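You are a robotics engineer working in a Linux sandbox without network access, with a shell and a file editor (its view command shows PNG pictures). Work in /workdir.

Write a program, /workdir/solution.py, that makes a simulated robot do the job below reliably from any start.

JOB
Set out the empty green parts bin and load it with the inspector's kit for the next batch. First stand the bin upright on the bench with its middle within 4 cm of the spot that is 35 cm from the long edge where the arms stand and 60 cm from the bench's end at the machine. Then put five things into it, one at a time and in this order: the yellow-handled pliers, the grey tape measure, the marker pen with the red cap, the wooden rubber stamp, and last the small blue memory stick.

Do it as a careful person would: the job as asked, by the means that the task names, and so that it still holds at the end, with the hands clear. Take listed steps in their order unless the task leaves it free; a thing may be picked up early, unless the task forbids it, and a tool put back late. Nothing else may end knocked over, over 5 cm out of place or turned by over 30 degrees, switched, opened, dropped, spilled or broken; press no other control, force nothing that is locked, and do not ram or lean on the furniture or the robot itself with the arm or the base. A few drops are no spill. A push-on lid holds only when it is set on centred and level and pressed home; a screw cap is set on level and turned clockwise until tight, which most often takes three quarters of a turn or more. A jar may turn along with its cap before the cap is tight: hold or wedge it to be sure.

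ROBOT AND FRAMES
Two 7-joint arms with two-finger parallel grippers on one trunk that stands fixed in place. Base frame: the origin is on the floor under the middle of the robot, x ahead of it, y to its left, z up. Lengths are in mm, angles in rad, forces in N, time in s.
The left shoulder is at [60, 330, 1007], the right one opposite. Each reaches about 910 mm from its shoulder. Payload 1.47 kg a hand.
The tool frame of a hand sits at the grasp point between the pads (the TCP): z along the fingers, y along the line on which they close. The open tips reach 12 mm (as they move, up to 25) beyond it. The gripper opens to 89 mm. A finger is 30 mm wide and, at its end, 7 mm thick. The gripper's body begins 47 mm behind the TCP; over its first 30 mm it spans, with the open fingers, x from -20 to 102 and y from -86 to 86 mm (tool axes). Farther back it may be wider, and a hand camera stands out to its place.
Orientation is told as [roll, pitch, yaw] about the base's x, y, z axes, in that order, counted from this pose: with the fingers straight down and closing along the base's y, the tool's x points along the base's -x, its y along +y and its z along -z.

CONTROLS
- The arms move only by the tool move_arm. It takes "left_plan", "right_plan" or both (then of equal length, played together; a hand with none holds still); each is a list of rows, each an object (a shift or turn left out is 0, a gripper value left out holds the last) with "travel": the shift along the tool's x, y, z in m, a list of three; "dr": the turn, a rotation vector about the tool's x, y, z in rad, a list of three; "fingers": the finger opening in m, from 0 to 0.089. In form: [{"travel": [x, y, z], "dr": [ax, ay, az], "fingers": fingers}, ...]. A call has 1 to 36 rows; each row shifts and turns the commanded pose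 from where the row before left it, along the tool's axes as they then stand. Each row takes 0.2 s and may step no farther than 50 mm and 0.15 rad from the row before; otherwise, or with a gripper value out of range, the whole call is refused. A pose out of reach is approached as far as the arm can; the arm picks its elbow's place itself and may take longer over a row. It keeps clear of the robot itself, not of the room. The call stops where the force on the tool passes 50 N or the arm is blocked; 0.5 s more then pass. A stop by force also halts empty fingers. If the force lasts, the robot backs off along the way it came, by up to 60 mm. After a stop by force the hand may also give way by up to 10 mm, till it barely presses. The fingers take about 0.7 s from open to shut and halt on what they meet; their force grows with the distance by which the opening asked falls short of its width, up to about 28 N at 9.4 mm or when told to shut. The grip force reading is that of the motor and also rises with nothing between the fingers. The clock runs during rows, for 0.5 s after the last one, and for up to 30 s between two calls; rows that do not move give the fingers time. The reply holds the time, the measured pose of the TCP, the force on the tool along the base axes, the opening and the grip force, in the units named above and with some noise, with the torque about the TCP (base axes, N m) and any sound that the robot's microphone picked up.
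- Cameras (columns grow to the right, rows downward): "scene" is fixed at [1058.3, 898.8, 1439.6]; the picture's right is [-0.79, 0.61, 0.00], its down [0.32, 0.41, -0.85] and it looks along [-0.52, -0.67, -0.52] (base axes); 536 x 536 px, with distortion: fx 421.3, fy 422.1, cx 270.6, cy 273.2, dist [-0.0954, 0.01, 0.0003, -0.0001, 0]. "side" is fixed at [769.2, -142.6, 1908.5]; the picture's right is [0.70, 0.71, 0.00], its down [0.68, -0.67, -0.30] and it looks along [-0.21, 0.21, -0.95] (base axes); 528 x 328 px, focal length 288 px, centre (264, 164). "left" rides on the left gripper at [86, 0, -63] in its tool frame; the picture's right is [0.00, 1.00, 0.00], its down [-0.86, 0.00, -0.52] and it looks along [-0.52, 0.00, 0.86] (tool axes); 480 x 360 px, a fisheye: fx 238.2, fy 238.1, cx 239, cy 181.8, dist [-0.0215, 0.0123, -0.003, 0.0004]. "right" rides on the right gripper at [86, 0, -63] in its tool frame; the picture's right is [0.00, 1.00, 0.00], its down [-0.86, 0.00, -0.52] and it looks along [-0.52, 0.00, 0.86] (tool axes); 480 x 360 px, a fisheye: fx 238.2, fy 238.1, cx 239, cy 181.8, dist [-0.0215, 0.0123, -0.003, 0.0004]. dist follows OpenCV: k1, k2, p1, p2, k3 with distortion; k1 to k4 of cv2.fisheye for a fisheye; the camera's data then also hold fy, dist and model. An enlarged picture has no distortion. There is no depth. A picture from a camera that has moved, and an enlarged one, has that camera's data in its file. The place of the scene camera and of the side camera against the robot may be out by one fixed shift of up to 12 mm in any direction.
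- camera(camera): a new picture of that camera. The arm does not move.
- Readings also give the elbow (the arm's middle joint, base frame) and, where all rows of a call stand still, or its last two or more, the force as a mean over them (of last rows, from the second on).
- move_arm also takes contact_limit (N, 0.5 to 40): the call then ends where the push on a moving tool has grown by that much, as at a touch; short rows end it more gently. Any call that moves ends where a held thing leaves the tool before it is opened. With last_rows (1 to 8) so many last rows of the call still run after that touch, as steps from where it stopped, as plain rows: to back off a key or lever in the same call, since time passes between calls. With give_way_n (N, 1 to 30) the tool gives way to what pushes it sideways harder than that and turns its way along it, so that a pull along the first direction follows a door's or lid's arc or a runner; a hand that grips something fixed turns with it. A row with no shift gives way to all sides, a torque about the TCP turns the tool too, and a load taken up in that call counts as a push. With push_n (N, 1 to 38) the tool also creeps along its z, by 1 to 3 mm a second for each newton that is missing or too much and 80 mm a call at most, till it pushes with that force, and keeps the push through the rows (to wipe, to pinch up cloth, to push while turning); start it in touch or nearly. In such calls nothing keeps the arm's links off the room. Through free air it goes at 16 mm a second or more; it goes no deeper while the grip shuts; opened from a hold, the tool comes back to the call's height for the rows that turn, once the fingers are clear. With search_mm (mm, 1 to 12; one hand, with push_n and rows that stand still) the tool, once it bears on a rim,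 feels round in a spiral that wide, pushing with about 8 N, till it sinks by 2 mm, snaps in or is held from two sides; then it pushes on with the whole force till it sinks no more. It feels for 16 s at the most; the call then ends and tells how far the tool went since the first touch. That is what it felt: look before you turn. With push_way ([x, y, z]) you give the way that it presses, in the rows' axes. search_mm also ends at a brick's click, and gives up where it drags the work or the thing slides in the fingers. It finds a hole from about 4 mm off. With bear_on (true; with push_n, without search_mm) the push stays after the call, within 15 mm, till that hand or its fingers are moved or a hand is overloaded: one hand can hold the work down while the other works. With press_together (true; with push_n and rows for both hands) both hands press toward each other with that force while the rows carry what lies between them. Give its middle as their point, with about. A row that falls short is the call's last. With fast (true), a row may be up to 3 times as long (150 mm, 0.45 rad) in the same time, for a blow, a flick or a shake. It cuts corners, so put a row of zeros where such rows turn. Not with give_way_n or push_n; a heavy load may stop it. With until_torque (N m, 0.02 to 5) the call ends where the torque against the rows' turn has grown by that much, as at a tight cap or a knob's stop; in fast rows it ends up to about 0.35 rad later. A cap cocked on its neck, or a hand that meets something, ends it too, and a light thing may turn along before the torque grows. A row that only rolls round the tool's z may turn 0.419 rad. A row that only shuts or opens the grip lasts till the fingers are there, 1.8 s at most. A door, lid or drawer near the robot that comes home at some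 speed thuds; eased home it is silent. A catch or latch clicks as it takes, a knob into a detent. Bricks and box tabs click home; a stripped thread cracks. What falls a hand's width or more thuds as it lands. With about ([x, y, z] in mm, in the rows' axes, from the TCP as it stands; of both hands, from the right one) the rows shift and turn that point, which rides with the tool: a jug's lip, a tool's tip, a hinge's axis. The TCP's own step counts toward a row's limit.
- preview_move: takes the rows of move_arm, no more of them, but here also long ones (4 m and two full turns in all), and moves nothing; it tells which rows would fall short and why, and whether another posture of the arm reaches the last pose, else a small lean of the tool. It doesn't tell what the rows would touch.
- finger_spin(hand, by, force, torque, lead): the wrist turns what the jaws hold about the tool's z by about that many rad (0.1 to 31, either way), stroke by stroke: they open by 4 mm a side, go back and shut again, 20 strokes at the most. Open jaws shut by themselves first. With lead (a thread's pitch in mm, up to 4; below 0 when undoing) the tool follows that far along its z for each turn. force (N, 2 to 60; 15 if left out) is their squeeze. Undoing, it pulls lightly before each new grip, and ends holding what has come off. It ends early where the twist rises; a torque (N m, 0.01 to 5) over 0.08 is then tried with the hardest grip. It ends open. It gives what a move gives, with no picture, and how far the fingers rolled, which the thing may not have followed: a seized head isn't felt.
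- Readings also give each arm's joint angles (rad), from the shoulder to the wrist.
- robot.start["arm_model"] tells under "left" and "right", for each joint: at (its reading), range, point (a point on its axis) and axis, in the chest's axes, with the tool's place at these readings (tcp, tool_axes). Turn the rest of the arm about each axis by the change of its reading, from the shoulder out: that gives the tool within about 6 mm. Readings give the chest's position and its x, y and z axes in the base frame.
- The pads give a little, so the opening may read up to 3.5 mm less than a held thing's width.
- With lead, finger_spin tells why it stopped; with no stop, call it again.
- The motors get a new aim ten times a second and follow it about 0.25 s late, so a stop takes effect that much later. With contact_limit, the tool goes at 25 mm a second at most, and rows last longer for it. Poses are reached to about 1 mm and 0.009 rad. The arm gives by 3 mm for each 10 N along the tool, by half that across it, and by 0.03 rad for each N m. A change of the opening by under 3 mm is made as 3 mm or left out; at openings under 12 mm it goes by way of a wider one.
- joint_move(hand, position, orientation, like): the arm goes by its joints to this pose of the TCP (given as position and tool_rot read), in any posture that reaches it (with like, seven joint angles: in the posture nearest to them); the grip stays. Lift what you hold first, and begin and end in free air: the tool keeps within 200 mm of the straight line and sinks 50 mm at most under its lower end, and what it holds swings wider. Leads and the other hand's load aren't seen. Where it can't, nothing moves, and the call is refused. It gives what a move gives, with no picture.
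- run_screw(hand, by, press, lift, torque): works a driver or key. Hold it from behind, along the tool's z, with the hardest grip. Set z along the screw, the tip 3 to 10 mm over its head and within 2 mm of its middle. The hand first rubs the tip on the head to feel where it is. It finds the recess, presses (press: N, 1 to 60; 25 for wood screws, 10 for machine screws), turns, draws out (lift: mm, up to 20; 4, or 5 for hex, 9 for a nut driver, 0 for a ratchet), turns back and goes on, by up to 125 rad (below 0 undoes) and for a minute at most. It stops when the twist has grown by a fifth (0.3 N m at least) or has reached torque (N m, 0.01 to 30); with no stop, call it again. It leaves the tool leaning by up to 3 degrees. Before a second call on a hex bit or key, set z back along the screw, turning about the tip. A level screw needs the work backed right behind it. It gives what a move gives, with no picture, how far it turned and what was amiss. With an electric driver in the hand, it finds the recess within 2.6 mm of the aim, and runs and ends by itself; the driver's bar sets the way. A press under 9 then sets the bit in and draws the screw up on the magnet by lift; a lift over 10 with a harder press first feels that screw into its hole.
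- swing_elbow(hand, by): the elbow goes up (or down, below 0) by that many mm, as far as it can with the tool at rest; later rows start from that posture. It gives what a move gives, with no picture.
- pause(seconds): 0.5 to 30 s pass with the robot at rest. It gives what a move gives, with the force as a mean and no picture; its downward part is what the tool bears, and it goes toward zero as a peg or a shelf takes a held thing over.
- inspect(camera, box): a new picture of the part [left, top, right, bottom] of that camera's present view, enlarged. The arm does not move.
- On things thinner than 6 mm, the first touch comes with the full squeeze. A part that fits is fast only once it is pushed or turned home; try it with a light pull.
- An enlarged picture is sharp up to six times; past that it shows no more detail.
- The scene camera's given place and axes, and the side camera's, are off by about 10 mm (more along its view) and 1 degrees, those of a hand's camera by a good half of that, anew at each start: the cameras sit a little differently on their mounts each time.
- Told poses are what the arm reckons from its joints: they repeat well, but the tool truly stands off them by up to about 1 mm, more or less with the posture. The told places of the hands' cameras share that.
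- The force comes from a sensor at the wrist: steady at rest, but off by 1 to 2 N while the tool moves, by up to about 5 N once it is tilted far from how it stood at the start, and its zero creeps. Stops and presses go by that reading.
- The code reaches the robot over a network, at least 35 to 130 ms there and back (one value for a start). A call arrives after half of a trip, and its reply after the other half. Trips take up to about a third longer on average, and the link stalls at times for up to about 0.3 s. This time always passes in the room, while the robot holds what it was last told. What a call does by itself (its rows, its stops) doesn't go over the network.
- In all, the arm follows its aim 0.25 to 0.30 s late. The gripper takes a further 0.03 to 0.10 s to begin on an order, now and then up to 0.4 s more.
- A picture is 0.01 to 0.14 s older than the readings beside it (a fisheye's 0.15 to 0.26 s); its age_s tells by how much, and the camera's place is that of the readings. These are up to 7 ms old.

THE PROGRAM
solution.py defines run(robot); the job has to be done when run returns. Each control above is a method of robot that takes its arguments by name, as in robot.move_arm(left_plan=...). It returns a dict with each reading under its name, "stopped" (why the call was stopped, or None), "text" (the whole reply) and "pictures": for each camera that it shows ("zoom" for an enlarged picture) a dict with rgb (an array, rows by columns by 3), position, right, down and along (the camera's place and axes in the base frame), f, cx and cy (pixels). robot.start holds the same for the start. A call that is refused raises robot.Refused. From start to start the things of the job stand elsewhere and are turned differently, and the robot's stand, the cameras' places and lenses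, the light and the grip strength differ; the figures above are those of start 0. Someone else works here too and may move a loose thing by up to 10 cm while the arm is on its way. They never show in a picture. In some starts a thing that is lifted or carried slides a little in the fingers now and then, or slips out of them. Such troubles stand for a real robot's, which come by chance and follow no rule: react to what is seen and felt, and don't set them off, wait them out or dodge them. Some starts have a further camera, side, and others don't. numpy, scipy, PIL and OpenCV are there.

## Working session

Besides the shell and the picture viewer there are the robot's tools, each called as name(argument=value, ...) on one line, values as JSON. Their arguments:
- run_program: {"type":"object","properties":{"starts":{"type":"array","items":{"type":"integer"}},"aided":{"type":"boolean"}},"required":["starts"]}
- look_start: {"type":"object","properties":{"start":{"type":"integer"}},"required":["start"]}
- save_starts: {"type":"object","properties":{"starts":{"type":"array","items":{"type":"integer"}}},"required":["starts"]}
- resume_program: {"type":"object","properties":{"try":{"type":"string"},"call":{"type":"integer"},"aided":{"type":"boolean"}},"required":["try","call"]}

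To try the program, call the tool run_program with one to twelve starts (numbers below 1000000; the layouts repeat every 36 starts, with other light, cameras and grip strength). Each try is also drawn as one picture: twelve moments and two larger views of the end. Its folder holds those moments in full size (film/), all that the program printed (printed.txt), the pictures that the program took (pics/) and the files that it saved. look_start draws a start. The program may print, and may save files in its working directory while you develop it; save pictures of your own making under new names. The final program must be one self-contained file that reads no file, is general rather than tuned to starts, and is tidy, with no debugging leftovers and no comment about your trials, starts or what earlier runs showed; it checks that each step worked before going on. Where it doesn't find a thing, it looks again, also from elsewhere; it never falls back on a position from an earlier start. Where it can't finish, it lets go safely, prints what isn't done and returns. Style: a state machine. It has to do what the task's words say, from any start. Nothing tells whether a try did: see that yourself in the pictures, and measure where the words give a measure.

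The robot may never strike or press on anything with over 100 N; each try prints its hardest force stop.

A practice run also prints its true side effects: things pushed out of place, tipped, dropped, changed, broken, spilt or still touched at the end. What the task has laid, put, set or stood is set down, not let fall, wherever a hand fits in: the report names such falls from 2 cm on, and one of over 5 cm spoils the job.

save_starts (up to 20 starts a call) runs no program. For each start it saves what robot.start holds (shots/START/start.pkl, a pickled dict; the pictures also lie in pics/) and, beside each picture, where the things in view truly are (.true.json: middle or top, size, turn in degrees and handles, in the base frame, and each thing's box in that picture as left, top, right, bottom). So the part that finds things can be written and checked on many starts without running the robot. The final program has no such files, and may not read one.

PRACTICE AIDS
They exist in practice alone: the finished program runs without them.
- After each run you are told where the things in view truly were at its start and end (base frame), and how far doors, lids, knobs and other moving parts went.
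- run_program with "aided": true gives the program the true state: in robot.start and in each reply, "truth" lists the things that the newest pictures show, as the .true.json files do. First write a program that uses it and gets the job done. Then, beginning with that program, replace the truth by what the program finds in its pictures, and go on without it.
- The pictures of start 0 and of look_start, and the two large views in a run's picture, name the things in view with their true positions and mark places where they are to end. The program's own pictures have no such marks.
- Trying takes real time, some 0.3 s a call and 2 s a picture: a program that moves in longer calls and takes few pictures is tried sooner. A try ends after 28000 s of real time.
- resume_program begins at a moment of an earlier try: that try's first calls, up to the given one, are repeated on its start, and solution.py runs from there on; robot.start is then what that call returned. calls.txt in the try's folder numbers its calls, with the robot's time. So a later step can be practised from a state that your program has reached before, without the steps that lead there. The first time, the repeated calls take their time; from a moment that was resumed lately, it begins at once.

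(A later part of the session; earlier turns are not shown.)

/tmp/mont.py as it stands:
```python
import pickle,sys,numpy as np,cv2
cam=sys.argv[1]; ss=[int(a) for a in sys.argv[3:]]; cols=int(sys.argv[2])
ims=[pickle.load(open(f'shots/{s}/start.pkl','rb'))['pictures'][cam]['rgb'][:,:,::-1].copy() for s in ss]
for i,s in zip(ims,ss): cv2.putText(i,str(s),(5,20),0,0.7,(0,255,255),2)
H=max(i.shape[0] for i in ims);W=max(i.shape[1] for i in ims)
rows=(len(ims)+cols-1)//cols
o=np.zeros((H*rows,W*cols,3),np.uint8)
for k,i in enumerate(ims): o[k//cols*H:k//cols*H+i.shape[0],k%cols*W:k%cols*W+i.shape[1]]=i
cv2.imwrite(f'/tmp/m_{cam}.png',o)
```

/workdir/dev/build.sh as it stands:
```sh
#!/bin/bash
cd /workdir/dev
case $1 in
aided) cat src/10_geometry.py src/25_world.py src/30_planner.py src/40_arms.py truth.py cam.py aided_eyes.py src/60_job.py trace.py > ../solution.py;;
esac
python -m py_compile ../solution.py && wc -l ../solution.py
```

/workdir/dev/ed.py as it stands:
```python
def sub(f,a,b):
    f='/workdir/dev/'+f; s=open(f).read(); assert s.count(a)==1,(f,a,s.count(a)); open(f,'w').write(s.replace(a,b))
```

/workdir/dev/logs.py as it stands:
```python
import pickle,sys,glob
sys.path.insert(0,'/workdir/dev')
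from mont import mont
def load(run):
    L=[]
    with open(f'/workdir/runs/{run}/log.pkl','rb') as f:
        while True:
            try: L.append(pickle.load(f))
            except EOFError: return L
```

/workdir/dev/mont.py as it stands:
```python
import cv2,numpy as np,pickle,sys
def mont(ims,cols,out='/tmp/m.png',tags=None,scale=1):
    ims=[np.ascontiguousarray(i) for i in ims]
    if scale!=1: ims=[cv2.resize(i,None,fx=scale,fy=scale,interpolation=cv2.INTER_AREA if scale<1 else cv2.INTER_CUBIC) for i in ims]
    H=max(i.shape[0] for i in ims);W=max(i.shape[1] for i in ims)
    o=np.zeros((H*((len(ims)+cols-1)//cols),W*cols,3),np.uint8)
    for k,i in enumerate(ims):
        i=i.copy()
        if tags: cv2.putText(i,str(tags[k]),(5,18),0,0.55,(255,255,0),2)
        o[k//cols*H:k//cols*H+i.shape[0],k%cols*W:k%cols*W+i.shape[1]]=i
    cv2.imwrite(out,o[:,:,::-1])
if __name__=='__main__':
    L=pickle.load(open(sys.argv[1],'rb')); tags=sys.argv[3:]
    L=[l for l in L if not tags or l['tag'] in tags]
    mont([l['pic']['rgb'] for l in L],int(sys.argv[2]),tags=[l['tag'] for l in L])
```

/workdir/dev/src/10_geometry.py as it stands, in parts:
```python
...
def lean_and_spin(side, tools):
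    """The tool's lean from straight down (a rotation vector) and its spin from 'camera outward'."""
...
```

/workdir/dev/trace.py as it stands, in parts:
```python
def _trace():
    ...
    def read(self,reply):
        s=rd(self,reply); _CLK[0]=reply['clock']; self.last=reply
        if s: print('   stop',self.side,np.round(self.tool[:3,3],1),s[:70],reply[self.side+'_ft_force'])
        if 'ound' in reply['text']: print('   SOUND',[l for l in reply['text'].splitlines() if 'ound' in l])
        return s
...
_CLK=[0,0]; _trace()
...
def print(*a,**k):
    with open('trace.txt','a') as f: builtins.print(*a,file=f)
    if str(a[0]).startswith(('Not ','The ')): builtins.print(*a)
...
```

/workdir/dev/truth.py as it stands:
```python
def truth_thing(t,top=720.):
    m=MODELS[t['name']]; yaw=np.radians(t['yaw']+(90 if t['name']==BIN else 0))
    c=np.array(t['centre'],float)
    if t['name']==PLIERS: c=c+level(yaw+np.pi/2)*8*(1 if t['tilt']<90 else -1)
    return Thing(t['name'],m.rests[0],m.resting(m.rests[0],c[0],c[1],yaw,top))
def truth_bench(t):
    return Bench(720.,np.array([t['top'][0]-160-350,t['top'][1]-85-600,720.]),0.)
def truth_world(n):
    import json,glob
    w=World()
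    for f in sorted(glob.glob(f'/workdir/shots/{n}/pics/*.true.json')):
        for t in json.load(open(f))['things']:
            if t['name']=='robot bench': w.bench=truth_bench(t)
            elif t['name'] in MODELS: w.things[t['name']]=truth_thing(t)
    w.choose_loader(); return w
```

```bash
cd /workdir/runs; echo == 38; grep -v "look" 011_start38/trace.txt | head -70; echo == 44; cat 011_start44/trace.txt; grep -h "in hand" 011_*/trace.txt | awk '{$1=$1};1' | sort | cut -c1-120
```

```text
== 38
[72s #30] survey->PLAN  cpu0.2
[72s #30] plan->APPROACH pliers left w50 final=False cost 3.3 from [653.  44. 728.] to [597.  27. 728.] cpu1.4
   stop left [650.9  33.9 738.7] stopped in row 8 (left hand): the force on the tool changed by as much [0.5, 0.0, 1.0]
[91s #41] grasp->CARRY width 53.2 off [0.1 0.3 0.3] cpu0.0
[98s #43] transport->SET_DOWN width 53.2 off [-0.4 -0.2 21.4] cpu0.0
   in hand pliers shift(tool axes) [-0.3 -0.1  0.4] tilt 1 expected 0 yaw -80.0 -80
   stop left [595.5  37.1 745.3] stopped in row 9 (left hand): the force on the tool changed by as much [0.0, -0.1, -1.8]
   let go at [ 0.4 -0.4  0.4] w 53.2
[109s #50] set_down->CHECK  cpu0.0
[111s #54] plan->APPROACH memory stick right w18 final=False cost 2.2 from [ 700. -100.  724.] to [ 560. -136.  724.] cpu3.0
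   stop right [ 705.7 -100.1  744.3] stopped in row 8 (right hand): the force on the tool changed by as muc [-0.2, 0.2, 0.4]
[138s #68] grasp->CARRY width 18.0 off [-0.4 -0.1 -0.3] cpu0.0
[144s #70] transport->SET_DOWN width 18.0 off [ 0.3  0.3 21.9] cpu0.0
   in hand memory stick shift(tool axes) [ 0.1 -0.1 -0.6] tilt 0 expected 0 yaw -72.0 -72
   stop right [ 558.2 -131.2  747.1] stopped in row 8 (right hand): the force on the tool changed by as muc [0.0, 0.4, 0.8]
   let go at [ 0.2 -0.3 -0.2] w 18.0
[155s #77] set_down->CHECK  cpu0.0
[157s #81] plan->APPROACH parts bin left w3.0 final=True cost 3.6 from [788. 332. 782.] to [815.  38. 782.] cpu0.3
[186s #94] grasp->CARRY width 3.2 off [0.8 0.1 0.8] cpu0.0
   stop left [744.  324.  899.6] stopped in row 5 (left hand): the held thing left the tool; the comman [1.1, -0.8, 2.1]
   NOT ARRIVED [802. -44. 861.] [374.21   1.73] [-0.016, 0.935, -0.41, 1.026, 1.075, 1.501, -1.864] clock: 188.5
left_position: [744.0, 324.0, 899.6]
left_tool_rot: [0.11, 0.75, 1.859]
left_ft_force: [1.1, -0.8, 2.1]
left_torque: [0.31, 0.15, -0.1]
left_gripper_width: 0.0
left_grip_force: 18.9
left_
The parts bin slipped out of the fingers.
[193s #97] transport->CHECK width 0.0 off [-58.7 367.5 160.9] cpu0.0
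[196s #101] plan->APPROACH parts bin left w3.0 final=False cost 0.2 from [795. 330. 782.] to [793. 327. 782.] cpu1.4
[212s #112] grasp->CARRY width 2.7 off [-0.  -0.7  0.6] cpu0.0
[218s #115] transport->SET_DOWN width 2.7 off [-0.1  1.4 21.4] cpu0.0
   in hand parts bin shift(tool axes) [-1.5  0.6  2.2] tilt 2 expected 0 yaw -113.0 -23
   stop left [765.  259.6 837.6] stopped in row 10 (left hand): the force on the tool changed by as muc [-0.4, 0.2, -0.3]
   let go at [ 0.2 -1.3 -0. ] w 2.7
[230s #122] set_down->CHECK  cpu0.0
[232s #126] plan->APPROACH parts bin left w3.0 final=True cost 0.2 from [793. 327. 782.] to [815.  38. 782.] cpu0.3
[249s #138] grasp->CARRY width 3.2 off [ 0.1 -0.1  0.1] cpu0.0
[254s #141] transport->SET_DOWN width 3.2 off [ 0.3 -1.4 21.8] cpu0.0
   in hand parts bin shift(tool axes) [-4.1 -0.9  8.7] tilt 2 expected 0 yaw -70.0 20
   stop left [786.8 103.2 848.1] stopped in row 6 (left hand): the force on the tool changed by as much [0.2, 1.3, -1.1]
   let go at [ 0.5 -0.2  7.2] w 2.7
[265s #148] set_down->CHECK  cpu0.0
[268s #152] plan->APPROACH pliers right w50 final=True cost 2.9 from [598.  27. 728.] to [830.  48. 744.] cpu0.1
   stop right [597.4  28.9 757. ] stopped in row 3 (right hand): the force on the tool changed by as muc [-1.5, -0.1, 1.7]
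[291s #162] grasp->CHECK width 72.1 off [  0.4  -0.4 108.3] cpu0.0
[293s #166] plan->APPROACH pliers right w50 final=False cost 4.4 from [595. -39. 728.] to [ 557. -316.  728.] cpu1.5
   stop right [585.3 -38.8 752.4] stopped in row 3 (right hand): the force on the tool changed by as muc [-0.1, 0.0, 0.8]
[312s #175] grasp->CHECK width 72.1 off [ -0.4   0.  108.1] cpu0.0
[314s #179] plan->APPROACH pliers right w50 final=False cost 5.0 from [595. -39. 728.] to [597. -44. 728.] cpu1.9
   stop right [585.7 -39.  752.5] stopped in row 5 (right hand): the force on the tool changed by as muc [-0.8, -1.5, 1.0]
[334s #190] grasp->CHECK width 72.1 off [ -0.1   0.4 103. ] cpu0.0
[336s #194] plan->APPROACH pliers left w50 final=False cost 6.5 from [595. -39. 728.] to [686. 192. 728.] cpu1.8
   stop left [584.1 -39.7 751.8] stopped in row 3 (left hand): the force on the tool changed by as much [-1.1, 0.5, 0.6]
[368s #206] grasp->CHECK width 72.1 off [  0.8   0.  106.5] cpu0.0
[370s #210] plan->APPROACH pliers right w50 final=False cost 7.5 from [595. -39. 728.] to [ 612. -322.  728.] cpu1.6
   stop right [589.8 -38.7 757. ] stopped in row 3 (right hand): the force on the tool changed by as muc [-0.5, 0.1, 1.4]
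[408s #222] grasp->CHECK width 72.1 off [ -0.4  -0.1 107.6] cpu0.0
[410s #226] plan->APPROACH pliers left w50 final=False cost 6.6 from [595. -39. 728.] to [572.  30. 728.] cpu1.5
   stop left [580.2 -39.3 749.1] stopped in row 7 (left hand): the force on the tool changed by as much [-0.2, 1.3, -0.7]
[450s #240] grasp->CHECK width 72.1 off [-0.5  0.9 99.9] cpu0.0
[452s #244] plan->APPROACH pliers left w50 final=False cost 8.7 from [595. -39. 728.] to [601.  -7. 728.] cpu1.7
   stop left [573.3 -39.  747.5] stopped in row 5 (left hand): the force on the tool changed by as much [-0.2, 0.9, 0.3]
[476s #254] grasp->CHECK width 72.1 off [-0.2  0.2 99.8] cpu0.0
[478s #258] plan->APPROACH pliers left w50 final=False cost 10.5 from [595. -39. 728.] to [583. 345. 728.] cpu1.7
   stop left [579.2 -38.5 752. ] stopped in row 4 (left hand): the force on the tool changed by as much [1.0, 2.3, -1.5]
[496s #268] grasp->CHECK width 72.1 off [ -0.5  -0.1 104.9] cpu0.0
[499s #272] plan->APPROACH pliers left w50 final=False cost 10.8 from [595. -39. 728.] to [591.  43. 728.] cpu1.7
   NOT ARRIVED [579. -38. 848.] [1.3  0.24] [3.058, -1.349, -1.621, 1.194, -1.262, 1.653, 1.091] clock: 504.7
== 44
[72s #29] survey->PLAN  cpu0.2
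[72s #29] plan->APPROACH memory stick right w18 final=False cost 2.3 from [ 762. -119.  724.] to [ 660. -127.  724.] cpu2.7
   look memory stick moved 0.0 0.00 [ 762. -119.  724.] tilt 0
   stop right [ 765.3 -123.   748.1] stopped in row 9 (right hand): the force on the tool changed by as muc [-0.5, -0.3, 0.9]
[97s #42] grasp->CARRY width 17.9 off [ 0.9  0.3 -1. ] cpu0.0
[100s #44] transport->SET_DOWN width 17.9 off [ 0.1  0.  21.8] cpu0.0
   in hand memory stick shift(tool axes) [ 0.4 -0.5 -0.5] tilt 0 expected 0 yaw 112.0 112
   stop right [ 662.2 -130.5  750.1] stopped in row 9 (right hand): the force on the tool changed by as muc [-0.3, -0.1, 0.6]
   let go at [ 0.2  0.4 -0.9] w 17.9
[111s #51] set_down->CHECK  cpu0.0
   look memory stick moved 0.7 0.00 [ 660. -126.  724.] tilt 0
[114s #55] plan->APPROACH parts bin left w3.0 final=True cost 3.6 from [751. 264. 782.] to [815.  38. 782.] cpu0.3
   look parts bin moved 0.0 0.00 [751. 264. 782.] tilt 0
[139s #68] grasp->CARRY width 3.2 off [-0.3 -0.5  0.7] cpu0.0
   NOT ARRIVED [802. -44. 861.] [62.28  0.29] [3.058, -1.496, -1.564, 1.108, -2.239, 1.356, 1.185] clock: 145.9
left_position: [796.8, 13.4, 885.6]
left_tool_rot: [-0.095, 0.766, -3.087]
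left_ft_force: [-0.2, 0.1, -2.7]
left_torque: [-0.29, 0.09, -0.03]
left_gripper_width: 3.2
left_grip_force: 25.9
Not finished: the arm was stopped with the parts bin in hand.
Not finished: the arm was stopped with the parts bin in hand.
in hand marker pen shift(tool axes) [ 0.1 -0.5 -0.2] tilt 16 expected 16 yaw -126.0 -126
in hand marker pen shift(tool axes) [ 0.8 -0.6 0.7] tilt 19 expected 18 yaw 56.0 56
in hand marker pen shift(tool axes) [-0.1 1. -1.2] tilt 18 expected 15 yaw 53.0 53
in hand marker pen shift(tool axes) [-0.1 1.2 0. ] tilt 163 expected 16 yaw -125.0 -126
in hand marker pen shift(tool axes) [-0.4 0.6 -0.5] tilt 18 expected 17 yaw 11.0 11
in hand marker pen shift(tool axes) [-0.6 -1.2 0.3] tilt 1 expected 0 yaw -80.0 -80
in hand marker pen shift(tool axes) [0. 1.3 1.3] tilt 18 expected 17 yaw 53.0 55
in hand memory stick shift(tool axes) [ 0. 0.2 -0.6] tilt 0 expected 0 yaw 25.0 25
in hand memory stick shift(tool axes) [ 0.1 -0.1 -0.6] tilt 0 expected 0 yaw -72.0 -72
in hand memory stick shift(tool axes) [ 0.2 0. -0. ] tilt 0 expected 0 yaw -70.0 -69
in hand memory stick shift(tool axes) [ 0.3 0.9 -1. ] tilt 0 expected 0 yaw -77.0 -77
in hand memory stick shift(tool axes) [ 0.4 -0.5 -0.5] tilt 0 expected 0 yaw 112.0 112
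in hand memory stick shift(tool axes) [ 0.6 -0.7 -1.5] tilt 0 expected 0 yaw -15.0 -15
in hand memory stick shift(tool axes) [ 0.8 -0.3 0.1] tilt 21 expected 21 yaw 60.0 60
in hand memory stick shift(tool axes) [ 0.8 0.2 -0.8] tilt 21 expected 20 yaw 61.0 61
in hand memory stick shift(tool axes) [ 2. 0. -0.5] tilt 22 expected 22 yaw 63.0 62
in hand memory stick shift(tool axes) [-0.1 -0.4 -1.2] tilt 20 expected 20 yaw 56.0 56
in hand memory stick shift(tool axes) [-0.3 -0.3 -0.2] tilt 15 expected 16 yaw 60.0 60
in hand memory stick shift(tool axes) [-0.7 -0.3 0.3] tilt 23 expected 23 yaw 14.0 14
in hand memory stick shift(tool axes) [-0.9 0.3 -0.6] tilt 1 expected 0 yaw -78.0 -78
in hand memory stick shift(tool axes) [0.9 0.8 0. ] tilt 1 expected 1 yaw 101.0 101
in hand parts bin shift(tool axes) [-0.3 -0.2 2.7] tilt 2 expected 0 yaw -69.0 21
in hand parts bin shift(tool axes) [-1.1 -0.3 2.2] tilt 2 expected 0 yaw -12.0 78
in hand parts bin shift(tool axes) [-1.4 -0.6 2.1] tilt 2 expected 0 yaw -70.0 20
in hand parts bin shift(tool axes) [-1.5 0.6 2.2] tilt 2 expected 0 yaw -113.0 -23
in hand parts bin shift(tool axes) [-1.7 1. 4.7] tilt 2 expected 1 yaw -142.0 -52
in hand parts bin shift(tool axes) [-2.3 -0.3 2.1] tilt 1 expected 1 yaw -114.0 -25
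in hand parts bin shift(tool axes) [-2.6 -0.4 3.7] tilt 2 expected 0 yaw -70.0 20
in hand parts bin shift(tool axes) [-4.1 -0.9 8.7] tilt 2 expected 0 yaw -70.0 20
in hand parts bin shift(tool axes) [-8.2 1.3 22.4] tilt 0 expected 0 yaw -70.0 20
in hand parts bin shift(tool axes) [0.3 0.1 2.7] tilt 2 expected 0 yaw -12.0 78
in hand parts bin shift(tool axes) [0.6 0.4 2.7] tilt 2 expected 0 yaw -72.0 18
in hand parts bin shift(tool axes) [1.1 0.7 3.1] tilt 2 expected 0 yaw -122.0 -32
in hand pliers shift(tool axes) [ 0.1 0.4 -0.5] tilt 27 expected 27 yaw 167.0 167
in hand pliers shift(tool axes) [ 0.2 -0. -0.9] tilt 27 expected 27 yaw 167.0 167
in hand pliers shift(tool axes) [ 0.5 -0.3 -0.1] tilt 1 expected 0 yaw -87.0 -87
in hand pliers shift(tool axes) [ 0.6 0.5 -1. ] tilt 28 expected 28 yaw 123.0 123
in hand pliers shift(tool axes) [ 0.8 -0. 0. ] tilt 30 expected 27 yaw 163.0 164
in hand pliers shift(tool axes) [ 1. 0.1 -0.4] tilt 27 expected 27 yaw 168.0 167
in hand pliers shift(tool axes) [-0.3 -0.1 0.4] tilt 1 expected 0 yaw -80.0 -80
in hand pliers shift(tool axes) [-0.7 0.4 0.5] tilt 1 expected 0 yaw 127.0 127
in hand pliers shift(tool axes) [-1.9 -0.5 -1.9] tilt 27 expected 26 yaw 168.0 167
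in hand pliers shift(tool axes) [0. 0.8 1.2] tilt 0 expected 0 yaw -103.0 -103
in hand rubber stamp shift(tool axes) [-0.4 0.6 0.4] tilt 1 expected 1 yaw 157.0 156
in hand rubber stamp shift(tool axes) [-0.5 0.2 -0.3] tilt 1 expected 1 yaw -21.0 -20
in hand rubber stamp shift(tool axes) [-0.7 -0.1 0.6] tilt 1 expected 1 yaw 158.0 158
in hand rubber stamp shift(tool axes) [-1.3 -0.8 0.4] tilt 1 expected 1 yaw -19.0 -19
in hand rubber stamp shift(tool axes) [-1.5 0.4 -0.1] tilt 1 expected 1 yaw 160.0 160
in hand rubber stamp shift(tool axes) [0.7 0.4 0.2] tilt 2 expected 2 yaw -65.0 -65
in hand tape measure shift(tool axes) [ 0.2 -0.7 1.3] tilt 0 expected 0 yaw 12.0 12
in hand tape measure shift(tool axes) [ 0.3 -0.8 1.2] tilt 0 expected 1 yaw 159.0 159
in hand tape measure shift(tool axes) [ 0.5 -0.3 0.3] tilt 1 expected 1 yaw -66.0 -66
in hand tape measure shift(tool axes) [ 0.7 0. -0.2] tilt 1 expected 1 yaw -21.0 -21
in hand tape measure shift(tool axes) [-0.3 0.6 0.2] tilt 0 expected 0 yaw -46.0 -46
in hand tape measure shift(tool axes) [-0.4 -0.4 0.3] tilt 1 expected 1 yaw 155.0 156
in hand tape measure shift(tool axes) [-0.9 -0.7 1.1] tilt 0 expected 0 yaw -127.0 -126
in hand tape measure shift(tool axes) [-1.5 0. 0.5] tilt 1 expected 0 yaw -127.0 -126
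in hand tape measure shift(tool axes) [-1.9 -0. -0.1] tilt 1 expected 1 yaw 159.0 159
in hand tape measure shift(tool axes) [-10.4 0.2 19.4] tilt 0 expected 0 yaw 129.0 128
in hand tape measure shift(tool axes) [-9.6 -1.3 23.5] tilt 1 expected 0 yaw -137.0 -130
in hand tape measure shift(tool axes) [0.1 0.2 0.4] tilt 0 expected 0 yaw 158.0 159
```

```bash
cd /workdir/runs; head -c 1500 011_start44/calls.txt; echo; grep -n "look\|grasp" 011_start38/trace.txt | sed -n 12,34p; cd ../dev; python - <<'E'
from logs import *
L=load('011_start38')
S=[l for l in L if l['name']=='pliers' and l['tag'] in('zoom','look')]
for l in S[::2]: print(l['truth']['pliers'])
mont([l['pic']['rgb'] for l in S[4:12]],4,scale=.8)
import numpy as np
for l in L[-1:]: print(l['pic'].keys())
E
cat kin.py
```

```text
1 5.4 s move_arm
2 13.3 s move_arm
3 15.3 s move_arm
4 16.4 s pause
5 16.6 s camera
6 24.0 s move_arm
7 25.1 s pause
8 25.2 s camera
9 32.7 s move_arm
10 33.5 s move_arm
11 34.6 s pause
12 34.8 s camera
13 37.1 s move_arm
14 38.0 s move_arm
15 39.1 s pause
16 39.2 s camera
17 42.1 s move_arm
18 49.7 s move_arm
19 50.8 s pause
20 50.9 s camera
21 58.4 s move_arm
22 59.5 s pause
23 59.6 s camera
24 67.1 s move_arm
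25 68.2 s pause
26 68.3 s camera
27 70.7 s move_arm
28 71.9 s pause
29 72.0 s camera
30 78.3 s move_arm
31 83.2 s move_arm
32 84.1 s move_arm
33 84.9 s move_arm
34 86.0 s pause
35 86.2 s camera
36 86.3 s inspect
37 87.6 s move_arm
38 88.4 s move_arm
39 92.6 s move_arm
40 95.1 s move_arm
41 96.0 s move_arm
42 97.0 s move_arm
43 98.2 s move_arm
44 100.0 s move_arm
45 101.2 s pause
46 101.3 s camera
47 102.3 s move_arm
48 104.7 s move_arm
49 105.5 s move_arm
50 106.6 s move_arm
51 111.2 s move_arm
52 112.7 s move_arm
53 113.8 s pause
54 113.9 s camera
55 114.0 s inspect
56 118.6 s move_arm
57 125.6 s move_arm
58 126.5 s move_arm
59 127.3 s move_arm
60 128.4 s pause
61 128.5 s camera
62 128.7 s inspect
63 129.9 s move_arm
64 130.7 s move_arm
65 134.9 s move_arm
66 136.7 s move_arm
67 137.5 s move_arm
68 138.8 s move_arm
69 140.0 s move_arm
70 145.0 s move_arm
71 145.9 s move_arm

45:   look parts bin moved 1.4 0.00 [793. 327. 782.] tilt 0
47:   look parts bin moved 0.0 0.00 [793. 327. 782.] tilt 0
48:[249s #138] grasp->CARRY width 3.2 off [ 0.1 -0.1  0.1] cpu0.0
54:   look parts bin moved 1.1 0.01 [815.  37. 782.] tilt 0
56:   look pliers moved 0.0 0.00 [598.  27. 728.] tilt 1
58:[291s #162] grasp->CHECK width 72.1 off [  0.4  -0.4 108.3] cpu0.0
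59:   look pliers moved 66.3 1.40 [595. -39. 728.] tilt 1
61:   look pliers moved 0.0 0.00 [595. -39. 728.] tilt 1
63:[312s #175] grasp->CHECK width 72.1 off [ -0.4   0.  108.1] cpu0.0
64:   look pliers moved 0.0 0.00 [595. -39. 728.] tilt 1
66:   look pliers moved 0.0 0.00 [595. -39. 728.] tilt 1
68:[334s #190] grasp->CHECK width 72.1 off [ -0.1   0.4 103. ] cpu0.0
69:   look pliers moved 0.0 0.00 [595. -39. 728.] tilt 1
71:   look pliers moved 0.0 0.00 [595. -39. 728.] tilt 1
73:[368s #206] grasp->CHECK width 72.1 off [  0.8   0.  106.5] cpu0.0
74:   look pliers moved 0.0 0.00 [595. -39. 728.] tilt 1
76:   look pliers moved 0.0 0.00 [595. -39. 728.] tilt 1
78:[408s #222] grasp->CHECK width 72.1 off [ -0.4  -0.1 107.6] cpu0.0
79:   look pliers moved 0.0 0.00 [595. -39. 728.] tilt 1
81:   look pliers moved 0.0 0.00 [595. -39. 728.] tilt 1
83:[450s #240] grasp->CHECK width 72.1 off [-0.5  0.9 99.9] cpu0.0
84:   look pliers moved 0.0 0.00 [595. -39. 728.] tilt 1
86:   look pliers moved 0.0 0.00 [595. -39. 728.] tilt 1
{'name': 'pliers', 'centre': [661.0, 41.0, 728.0], 'size': [173.0, 40.0, 16.0], 'yaw': 71.0, 'tilt': 1, 'foot_top_z': [718.0, 737.0], 'handles': [[640.0, 5.0, 727.0]]}
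{'name': 'pliers', 'centre': [590.0, 26.0, 728.0], 'size': [173.0, 40.0, 16.0], 'yaw': -81.0, 'tilt': 1, 'foot_top_z': [718.0, 737.0], 'handles': [[590.0, 67.0, 727.0]]}
{'name': 'pliers', 'centre': [590.0, 26.0, 728.0], 'size': [173.0, 40.0, 16.0], 'yaw': -81.0, 'tilt': 1, 'foot_top_z': [718.0, 737.0], 'handles': [[590.0, 67.0, 727.0]]}
{'name': 'pliers', 'centre': [595.0, -47.0, 728.0], 'size': [173.0, 40.0, 16.0], 'yaw': -1.0, 'tilt': 1, 'foot_top_z': [718.0, 737.0], 'handles': [[555.0, -39.0, 727.0]]}
{'name': 'pliers', 'centre': [595.0, -47.0, 728.0], 'size': [173.0, 40.0, 16.0], 'yaw': -1.0, 'tilt': 1, 'foot_top_z': [718.0, 737.0], 'handles': [[555.0, -39.0, 727.0]]}
{'name': 'pliers', 'centre': [595.0, -47.0, 728.0], 'size': [173.0, 40.0, 16.0], 'yaw': -1.0, 'tilt': 1, 'foot_top_z': [718.0, 737.0], 'handles': [[555.0, -39.0, 727.0]]}
{'name': 'pliers', 'centre': [595.0, -47.0, 728.0], 'size': [173.0, 40.0, 16.0], 'yaw': -1.0, 'tilt': 1, 'foot_top_z': [718.0, 737.0], 'handles': [[555.0, -39.0, 727.0]]}
{'name': 'pliers', 'centre': [595.0, -47.0, 728.0], 'size': [173.0, 40.0, 16.0], 'yaw': -1.0, 'tilt': 1, 'foot_top_z': [718.0, 737.0], 'handles': [[555.0, -39.0, 727.0]]}
{'name': 'pliers', 'centre': [595.0, -47.0, 728.0], 'size': [173.0, 40.0, 16.0], 'yaw': -1.0, 'tilt': 1, 'foot_top_z': [718.0, 737.0], 'handles': [[555.0, -39.0, 727.0]]}
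{'name': 'pliers', 'centre': [595.0, -47.0, 728.0], 'size': [173.0, 40.0, 16.0], 'yaw': -1.0, 'tilt': 1, 'foot_top_z': [718.0, 737.0], 'handles': [[555.0, -39.0, 727.0]]}
{'name': 'pliers', 'centre': [595.0, -47.0, 728.0], 'size': [173.0, 40.0, 16.0], 'yaw': -1.0, 'tilt': 1, 'foot_top_z': [718.0, 737.0], 'handles': [[555.0, -39.0, 727.0]]}
{'name': 'pliers', 'centre': [595.0, -47.0, 728.0], 'size': [173.0, 40.0, 16.0], 'yaw': -1.0, 'tilt': 1, 'foot_top_z': [718.0, 737.0], 'handles': [[555.0, -39.0, 727.0]]}
{'name': 'pliers', 'centre': [595.0, -47.0, 728.0], 'size': [173.0, 40.0, 16.0], 'yaw': -1.0, 'tilt': 1, 'foot_top_z': [718.0, 737.0], 'handles': [[555.0, -39.0, 727.0]]}
{'name': 'pliers', 'centre': [595.0, -47.0, 728.0], 'size': [173.0, 40.0, 16.0], 'yaw': -1.0, 'tilt': 1, 'foot_top_z': [718.0, 737.0], 'handles': [[555.0, -39.0, 727.0]]}
{'name': 'pliers', 'centre': [595.0, -47.0, 728.0], 'size': [173.0, 40.0, 16.0], 'yaw': -1.0, 'tilt': 1, 'foot_top_z': [718.0, 737.0], 'handles': [[555.0, -39.0, 727.0]]}
{'name': 'pliers', 'centre': [595.0, -47.0, 728.0], 'size': [173.0, 40.0, 16.0], 'yaw': -1.0, 'tilt': 1, 'foot_top_z': [718.0, 737.0], 'handles': [[555.0, -39.0, 727.0]]}
{'name': 'pliers', 'centre': [595.0, -47.0, 728.0], 'size': [173.0, 40.0, 16.0], 'yaw': -1.0, 'tilt': 1, 'foot_top_z': [718.0, 737.0], 'handles': [[555.0, -39.0, 727.0]]}
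{'name': 'pliers', 'centre': [595.0, -47.0, 728.0], 'size': [173.0, 40.0, 16.0], 'yaw': -2.0, 'tilt': 1, 'foot_top_z': [718.0, 737.0], 'handles': [[555.0, -38.0, 727.0]]}
{'name': 'pliers', 'centre': [595.0, -47.0, 728.0], 'size': [173.0, 40.0, 16.0], 'yaw': -2.0, 'tilt': 1, 'foot_top_z': [718.0, 737.0], 'handles': [[555.0, -38.0, 727.0]]}
{'name': 'pliers', 'centre': [595.0, -47.0, 728.0], 'size': [173.0, 40.0, 16.0], 'yaw': -2.0, 'tilt': 1, 'foot_top_z': [718.0, 737.0], 'handles': [[555.0, -38.0, 727.0]]}
{'name': 'pliers', 'centre': [595.0, -47.0, 728.0], 'size': [173.0, 40.0, 16.0], 'yaw': -2.0, 'tilt': 1, 'foot_top_z': [718.0, 737.0], 'handles': [[555.0, -38.0, 727.0]]}
{'name': 'pliers', 'centre': [595.0, -47.0, 728.0], 'size': [173.0, 40.0, 16.0], 'yaw': -2.0, 'tilt': 1, 'foot_top_z': [718.0, 737.0], 'handles': [[555.0, -38.0, 727.0]]}
dict_keys(['position', 'right', 'down', 'along', 'f', 'cx', 'cy', 'age_s', 'rgb'])
import numpy as np
from scipy.spatial.transform import Rotation as Rot
DOWN=np.diag([-1.,1.,-1.])
def rpy_to_R(r): return Rot.from_euler('xyz',r).as_matrix()@DOWN
def R_to_rpy(R): return Rot.from_matrix(R@DOWN).as_euler('xyz')
def unit(v):
    v=np.asarray(v,float); return v/np.linalg.norm(v)
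def rows_between(p0,R0,p1,R1,fingers=None,step=45.,turn=0.14):
    rv=Rot.from_matrix(R0.T@R1).as_rotvec()
    n=max(1,int(np.ceil(max(np.linalg.norm(p1-p0)/step,np.linalg.norm(rv)/turn))))
    rows=[];R=R0.copy();dR=Rot.from_rotvec(rv/n).as_matrix()
    for i in range(n):
        row={'travel':[float(x) for x in R.T@(p1-p0)/n/1000],'dr':[float(x) for x in rv/n]}
        if fingers is not None: row['fingers']=fingers/1000
        rows.append(row);R=R@dR
    return rows
def look_R(z,xhint):
    z=unit(z);x=np.asarray(xhint,float);x=unit(x-z*(x@z));return np.column_stack([x,np.cross(z,x),z])
def skew(a): return np.array([[0,-a[2],a[1]],[a[2],0,-a[0]],[-a[1],a[0],0]])
class Arm:
    def __init__(s,start,h):
        m=start['arm_model'][h]; C=np.array(start['chest axes']).T; c=np.array(start['chest position'])
        C=np.eye(3)
        s.q0=np.array(m['at']); s.rng=np.array(m['range']); s.P=np.array(m['point'])@C.T+c
        s.A=np.array([unit(a) for a in m['axis']])@C.T; s.tcp=C@np.array(m['tcp'])+c
        s.Rt=C@np.array(m['tool_axes']).T
        s.K=[skew(a) for a in s.A]; s.K2=[k@k for k in s.K]; s.h=h
    def fk(s,q,full=False):
        R=np.eye(3);t=np.zeros(3);P=[];A=[]
        for i in range(7):
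            P.append(R@s.P[i]+t);A.append(R@s.A[i])
            d=q[i]-s.q0[i];Ri=np.eye(3)+np.sin(d)*s.K[i]+(1-np.cos(d))*s.K2[i]
            t=t+R@(s.P[i]-Ri@s.P[i]);R=R@Ri
        p=R@s.tcp+t;Rt=R@s.Rt
        return (p,Rt,np.array(P),np.array(A)) if full else (p,Rt)
    def ik(s,p,R,q=None,n=100):
        if q is None:
            a=np.arctan2(p[1]-s.P[0][1],p[0]-s.P[0][0])*s.A[0][2]
            q=np.array([a,0.5,0,1.7,0,1.0,0.])
        q=np.array(q,float)
        for it in range(n):
            pp,RR,P,A=s.fk(q,True)
            e=np.r_[(p-pp)/300,Rot.from_matrix(R@RR.T).as_rotvec()]
            J=np.vstack([np.cross(A,pp-P).T/300,A.T])
            Ji=J.T@np.linalg.inv(J@J.T+1e-4*np.eye(6))
            z=np.zeros(7);z[2]=-0.3*q[2]
            dq=Ji@e+(np.eye(7)-Ji@J)@z*(it<n-10)
            dq*=min(1,0.3/np.abs(dq).max())
            q=np.clip(q+dq,s.rng[:,0],s.rng[:,1])
            if np.abs(dq).max()<1e-4:break
        return q,np.linalg.norm(e[:3])*300,np.linalg.norm(e[3:])
SH={'left':np.array([60,330,1007.]),'right':np.array([60,-330,1007.])}
def tool_R(heading,tilt,side=0.,spin=0.):
    # fingers lean outward by tilt along heading; camera on the outer side
    return Rot.from_euler('ZXY',[heading,side,-tilt]).as_matrix()@np.diag([1.,-1,-1])@Rot.from_euler('z',spin).as_matrix()
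def wrist_dist(h,p,R):
    z=R[:,2];F=p-247*z-SH[h];n=unit(F-z*(F@z));return np.linalg.norm(F-76*n)
```

View /tmp/m.png

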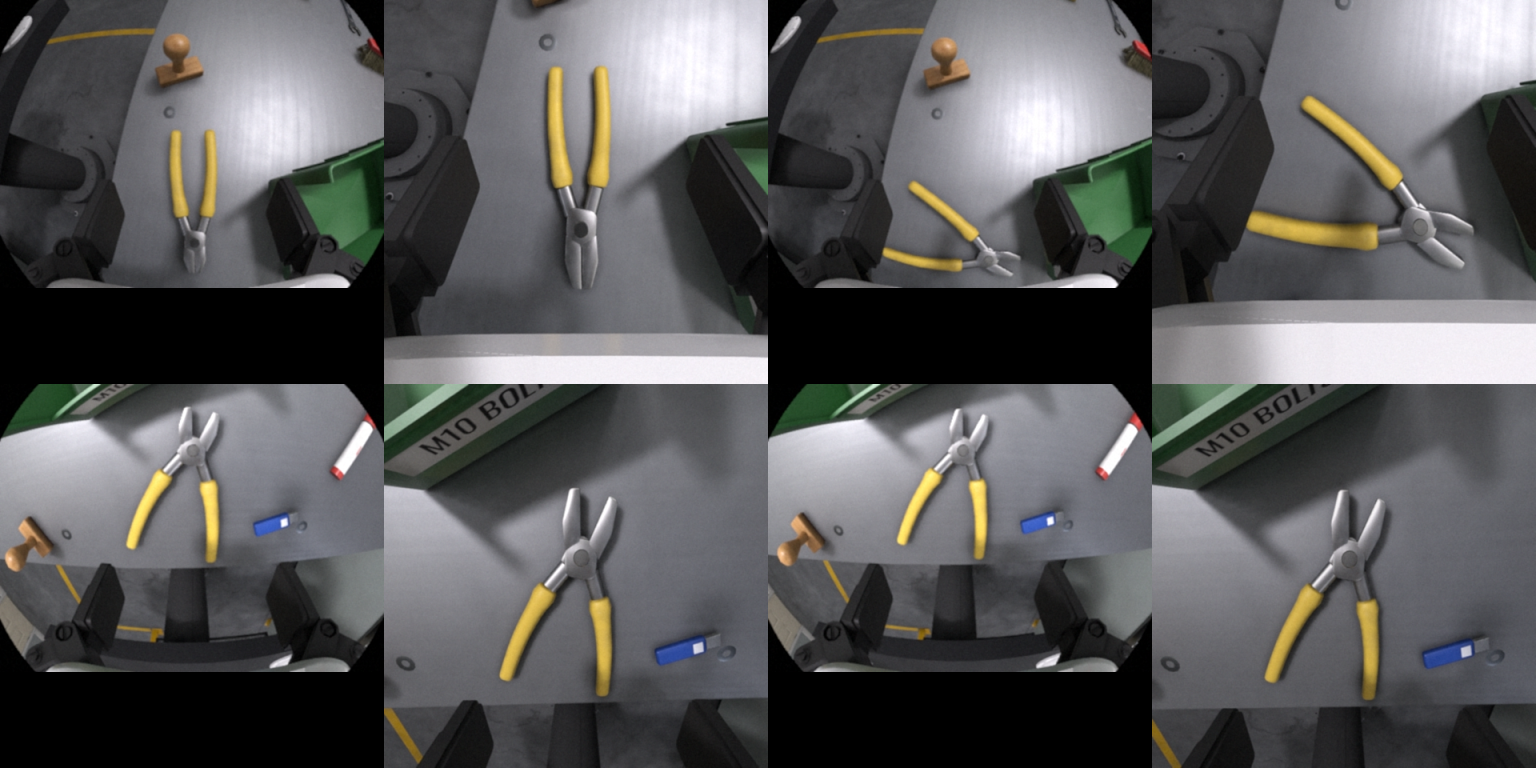

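```bash
cd /workdir/dev; python - <<'E'
from ed import sub
sub('trace.py',"self.last=reply\n","self.last=reply\n        with open('joints.txt','a') as f: builtins.print(_CLK[1],self.side,np.round(self.tool[:3,3]),'spin %.2f'%lean_and_spin(self.side,self.tool)[1],'lean',np.round(lean_and_spin(self.side,self.tool)[0],2),reply[self.side+'_joint angles'],file=f)\n")
import pickle
s=pickle.load(open('/workdir/shots/0/start.pkl','rb'))
print(s['arm_model']['left']['range'])
E
./build.sh aided
```

```text
[[-3.05433, 3.05433], [-2.02458, 2.05949], [-3.05433, 3.05433], [-0.05236, 3.15905], [-3.05433, 3.05433], [-1.65806, 3.10669], [-3.05433, 3.05433]]
1226 ../solution.py
```

run_program(starts=[44], aided=true)

```text
start 44: the program ran to its end; ended at 175 s after 89 calls; force stops 0; side effects: bolt bin is still touched; picture: runs/012_start44/film.png
truly, at the start (base frame, mm): parts bin middle [751.0, 264.0, 782.0], turned 179.0 degrees; robot bench top [1000.0, 135.0, 720.0], turned 180.0 degrees; pliers middle [535.0, -60.0, 728.0], turned -96.0 degrees; tape measure middle [823.0, -231.0, 753.0], turned 106.0 degrees; marker pen middle [648.0, -292.0, 729.0], turned 91.0 degrees; rubber stamp middle [625.0, 74.0, 759.0], turned 118.0 degrees; memory stick middle [762.0, -119.0, 724.0], turned 122.0 degrees
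truly, at the end (base frame, mm): parts bin middle [816.0, 91.0, 813.0], turned -83.0 degrees; robot bench top [1000.0, 135.0, 720.0], turned 180.0 degrees; pliers middle [535.0, -60.0, 728.0], turned -96.0 degrees; tape measure middle [823.0, -231.0, 753.0], turned 106.0 degrees; marker pen middle [648.0, -292.0, 729.0], turned 91.0 degrees; rubber stamp middle [625.0, 74.0, 759.0], turned 118.0 degrees; memory stick middle [674.0, -127.0, 724.0], turned 108.0 degrees; six millimetre hex key middle [1130.0, 0.0, 723.0], turned 180.0 degrees; chip brush middle [1070.0, 370.0, 759.0], turned -177.0 degrees; plug gauge middle [1150.0, 250.0, 777.0], turned 180.0 degrees
Not finished: the arm was stopped with the parts bin in hand.
```

```bash
cd /workdir/runs; cat 012_start44/joints.txt | uniq -f1 | cut -c1-150 | grep -v "^3[1-9] right\|^4. right\|^5[0-4] right"
```

```text
0 left [ 356.  600. 1072.] spin 2.40 lean [ 0. -0.  0.] [-0.717, -0.265, -0.021, 2.018, -0.005, 1.391, 2.405]
0 right [ 419. -196. 1066.] spin 2.78 lean [ 0. -0.  0.] [1.415, -0.532, -0.817, 2.066, -0.382, 1.464, -2.426]
1 left [ 380.  430. 1140.] spin -0.00 lean [ 0. -0.  0.] [-0.143, -0.454, -0.113, 1.976, -0.051, 1.614, 0.054]
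2 right [ 595. -312. 1058.] spin -1.07 lean [-0.09  0.01  0.  ] [0.913, 0.361, -1.044, 1.506, 0.223, 1.456, 0.902]
3 right [ 623. -343. 1057.] spin -1.72 lean [-0.09  0.01  0.  ] [0.815, 0.546, -1.141, 1.363, 0.398, 1.524, 1.464]
4 right [ 623. -343. 1057.] spin -1.72 lean [-0.09  0.01  0.  ] [0.815, 0.546, -1.141, 1.363, 0.398, 1.524, 1.463]
6 right [ 592. -148. 1057.] spin 1.72 lean [ 0.09  0.05 -0.  ] [0.595, 0.335, -0.391, 1.375, 0.222, 1.484, -1.85]
7 right [ 592. -148. 1057.] spin 1.72 lean [ 0.09  0.05 -0.  ] [0.597, 0.335, -0.391, 1.374, 0.222, 1.484, -1.848]
9 right [ 458. -268. 1021.] spin 0.00 lean [ 0.15 -0.99  0.  ] [0.117, -0.709, -0.038, 3.012, -0.241, -0.162, 0.175]
10 right [ 458. -268. 1019.] spin -0.00 lean [ 0.16 -0.98  0.  ] [0.129, -0.703, -0.056, 3.014, -0.239, -0.169, 0.175]
11 right [ 458. -268. 1020.] spin -0.00 lean [ 0.16 -0.99  0.  ] [0.129, -0.703, -0.054, 3.014, -0.239, -0.169, 0.175]
13 right [ 600. -246. 1071.] spin 0.00 lean [ 0.08 -0.54  0.  ] [0.356, -0.152, -0.19, 2.117, -0.059, 0.634, 0.04]
14 right [ 600. -246. 1071.] spin 0.00 lean [ 0.08 -0.54  0.  ] [0.356, -0.152, -0.19, 2.117, -0.059, 0.632, 0.04]
16 right [ 380. -381. 1139.] spin 0.00 lean [ 0.  0. -0.] [0.216, -0.503, -0.26, 1.997, -0.12, 1.637, 0.138]
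17 left [ 669.  120. 1057.] spin -1.74 lean [-0.09  0.05  0.  ] [0.239, 0.817, 0.155, 0.588, -0.012, 1.763, -1.731]
18 left [ 668.  119. 1057.] spin -1.74 lean [-0.08  0.05  0.  ] [0.243, 0.798, 0.154, 0.62, -0.017, 1.745, -1.73]
19 left [ 668.  119. 1057.] spin -1.74 lean [-0.08  0.05  0.  ] [0.243, 0.796, 0.154, 0.623, -0.016, 1.744, -1.73]
21 left [ 703.  314. 1057.] spin 1.75 lean [ 0.09  0.01 -0.  ] [0.216, 0.803, -0.424, 0.649, 0.211, 1.737, 1.669]
22 left [ 703.  314. 1057.] spin 1.75 lean [ 0.09  0.01 -0.  ] [0.218, 0.803, -0.424, 0.649, 0.211, 1.737, 1.669]
24 left [ 540.  242. 1019.] spin -0.00 lean [-0.18 -0.98  0.  ] [-0.251, -0.312, 0.244, 2.709, -0.681, -0.333, 0.602]
25 left [ 540.  242. 1019.] spin -0.00 lean [-0.18 -0.98  0.  ] [-0.25, -0.312, 0.241, 2.709, -0.681, -0.332, 0.602]
27 left [ 680.  217. 1072.] spin 0.00 lean [-0.1  -0.53  0.  ] [0.857, 0.168, -0.726, 1.796, 0.192, 0.682, -0.124]
28 left [ 680.  218. 1072.] spin 0.00 lean [-0.1  -0.53  0.  ] [0.857, 0.166, -0.726, 1.798, 0.19, 0.679, -0.124]
30 left [ 381.  431. 1141.] spin -0.00 lean [ 0.  0. -0.] [0.574, -0.576, -0.581, 1.951, -0.309, 1.686, 0.335]
31 left [ 380.  429. 1140.] spin 0.01 lean [-0. -0.  0.] [0.569, -0.583, -0.578, 1.962, -0.305, 1.677, 0.346]
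57 right [722. -37. 760.] spin -1.43 lean [-0.3  -0.19  0.  ] [0.578, 1.253, -0.154, 0.707, -0.225, 1.185, 1.627]
58 right [722. -36. 748.] spin -1.43 lean [-0.29 -0.18  0.  ] [0.572, 1.288, -0.152, 0.674, -0.218, 1.182, 1.63]
59 right [722. -36. 750.] spin -1.43 lean [-0.29 -0.18  0.  ] [0.574, 1.278, -0.152, 0.688, -0.22, 1.176, 1.632]
61 right [722. -37. 770.] spin -1.43 lean [-0.29 -0.18  0.  ] [0.576, 1.237, -0.154, 0.705, -0.218, 1.199, 1.621]
62 right [ 676. -131.  773.] spin -1.58 lean [-0.33 -0.1   0.  ] [0.571, 0.885, -0.222, 1.342, -0.211, 0.984, 1.813]
65 right [ 676. -131.  763.] spin -1.59 lean [-0.33 -0.11  0.  ] [0.574, 0.899, -0.225, 1.351, -0.213, 0.956, 1.831]
66 right [ 675. -131.  750.] spin -1.59 lean [-0.33 -0.11  0.  ] [0.572, 0.922, -0.223, 1.349, -0.211, 0.937, 1.834]
67 right [ 676. -132.  750.] spin -1.58 lean [-0.34 -0.1   0.  ] [0.571, 0.923, -0.223, 1.346, -0.213, 0.941, 1.826]
68 right [ 676. -132.  748.] spin -1.58 lean [-0.34 -0.1   0.  ] [0.571, 0.927, -0.222, 1.344, -0.213, 0.942, 1.826]
69 right [ 675. -132.  849.] spin -1.57 lean [-0.34 -0.1   0.  ] [0.581, 0.77, -0.234, 1.318, -0.209, 1.117, 1.77]
74 right [ 379. -379. 1140.] spin -0.01 lean [ 0. -0.  0.] [0.34, -0.531, -0.335, 2.0, -0.166, 1.644, 0.195]
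75 right [ 381. -380. 1140.] spin -0.00 lean [ 0. -0.  0.] [0.34, -0.524, -0.339, 1.997, -0.166, 1.642, 0.192]
76 left [680. 304. 939.] spin -1.55 lean [-0.94  0.02  0.  ] [2.175, -1.166, -1.868, 1.333, -0.147, 1.272, -1.564]
77 left [680. 305. 939.] spin -1.55 lean [-0.94  0.02  0.  ] [2.173, -1.164, -1.868, 1.335, -0.147, 1.272, -1.564]
78 left [680. 305. 939.] spin -1.55 lean [-0.94  0.02  0.  ] [2.173, -1.166, -1.868, 1.335, -0.147, 1.272, -1.564]
81 left [680. 305. 939.] spin -1.55 lean [-0.94  0.02  0.  ] [2.173, -1.164, -1.868, 1.335, -0.147, 1.272, -1.564]
82 left [679. 306. 939.] spin -1.55 lean [-0.94  0.01  0.  ] [2.169, -1.164, -1.866, 1.339, -0.147, 1.271, -1.564]
83 left [679. 305. 851.] spin -1.55 lean [-0.94  0.02  0.  ] [2.19, -1.276, -1.953, 1.374, -0.188, 1.171, -1.649]
84 left [680. 306. 840.] spin -1.55 lean [-0.93  0.02  0.  ] [2.194, -1.29, -1.962, 1.372, -0.201, 1.157, -1.66]
85 left [680. 305. 840.] spin -1.55 lean [-0.93  0.02  0.  ] [2.194, -1.288, -1.962, 1.375, -0.201, 1.154, -1.66]
86 left [680. 306. 840.] spin -1.55 lean [-0.94  0.01  0.  ] [2.189, -1.293, -1.957, 1.379, -0.201, 1.15, -1.669]
87 left [680. 305. 859.] spin -1.55 lean [-0.93  0.02  0.  ] [2.187, -1.265, -1.941, 1.374, -0.194, 1.178, -1.637]
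88 left [796.  12. 887.] spin 0.50 lean [ 0.14 -0.76  0.  ] [3.054, -1.511, -1.539, 1.121, -2.264, 1.367, 1.187]
89 left [796.  12. 887.] spin 0.50 lean [ 0.14 -0.76  0.  ] [3.06, -1.51, -1.541, 1.112, -2.262, 1.368, 1.182]
```

```bash
cd /workdir/dev; python - <<'E'
from logs import *
ims=[];tags=[]
for r in ('011_start70','011_start50','011_start57'):
    L=load(r)
    for l in L:
        if l['tag']=='held': ims.append(l['pic']['rgb']); tags.append(r[-2:]+l['name'][-6:])
mont(ims[:25],5,tags=tags[:25],scale=.62)
E
```

```text
(no output)
```

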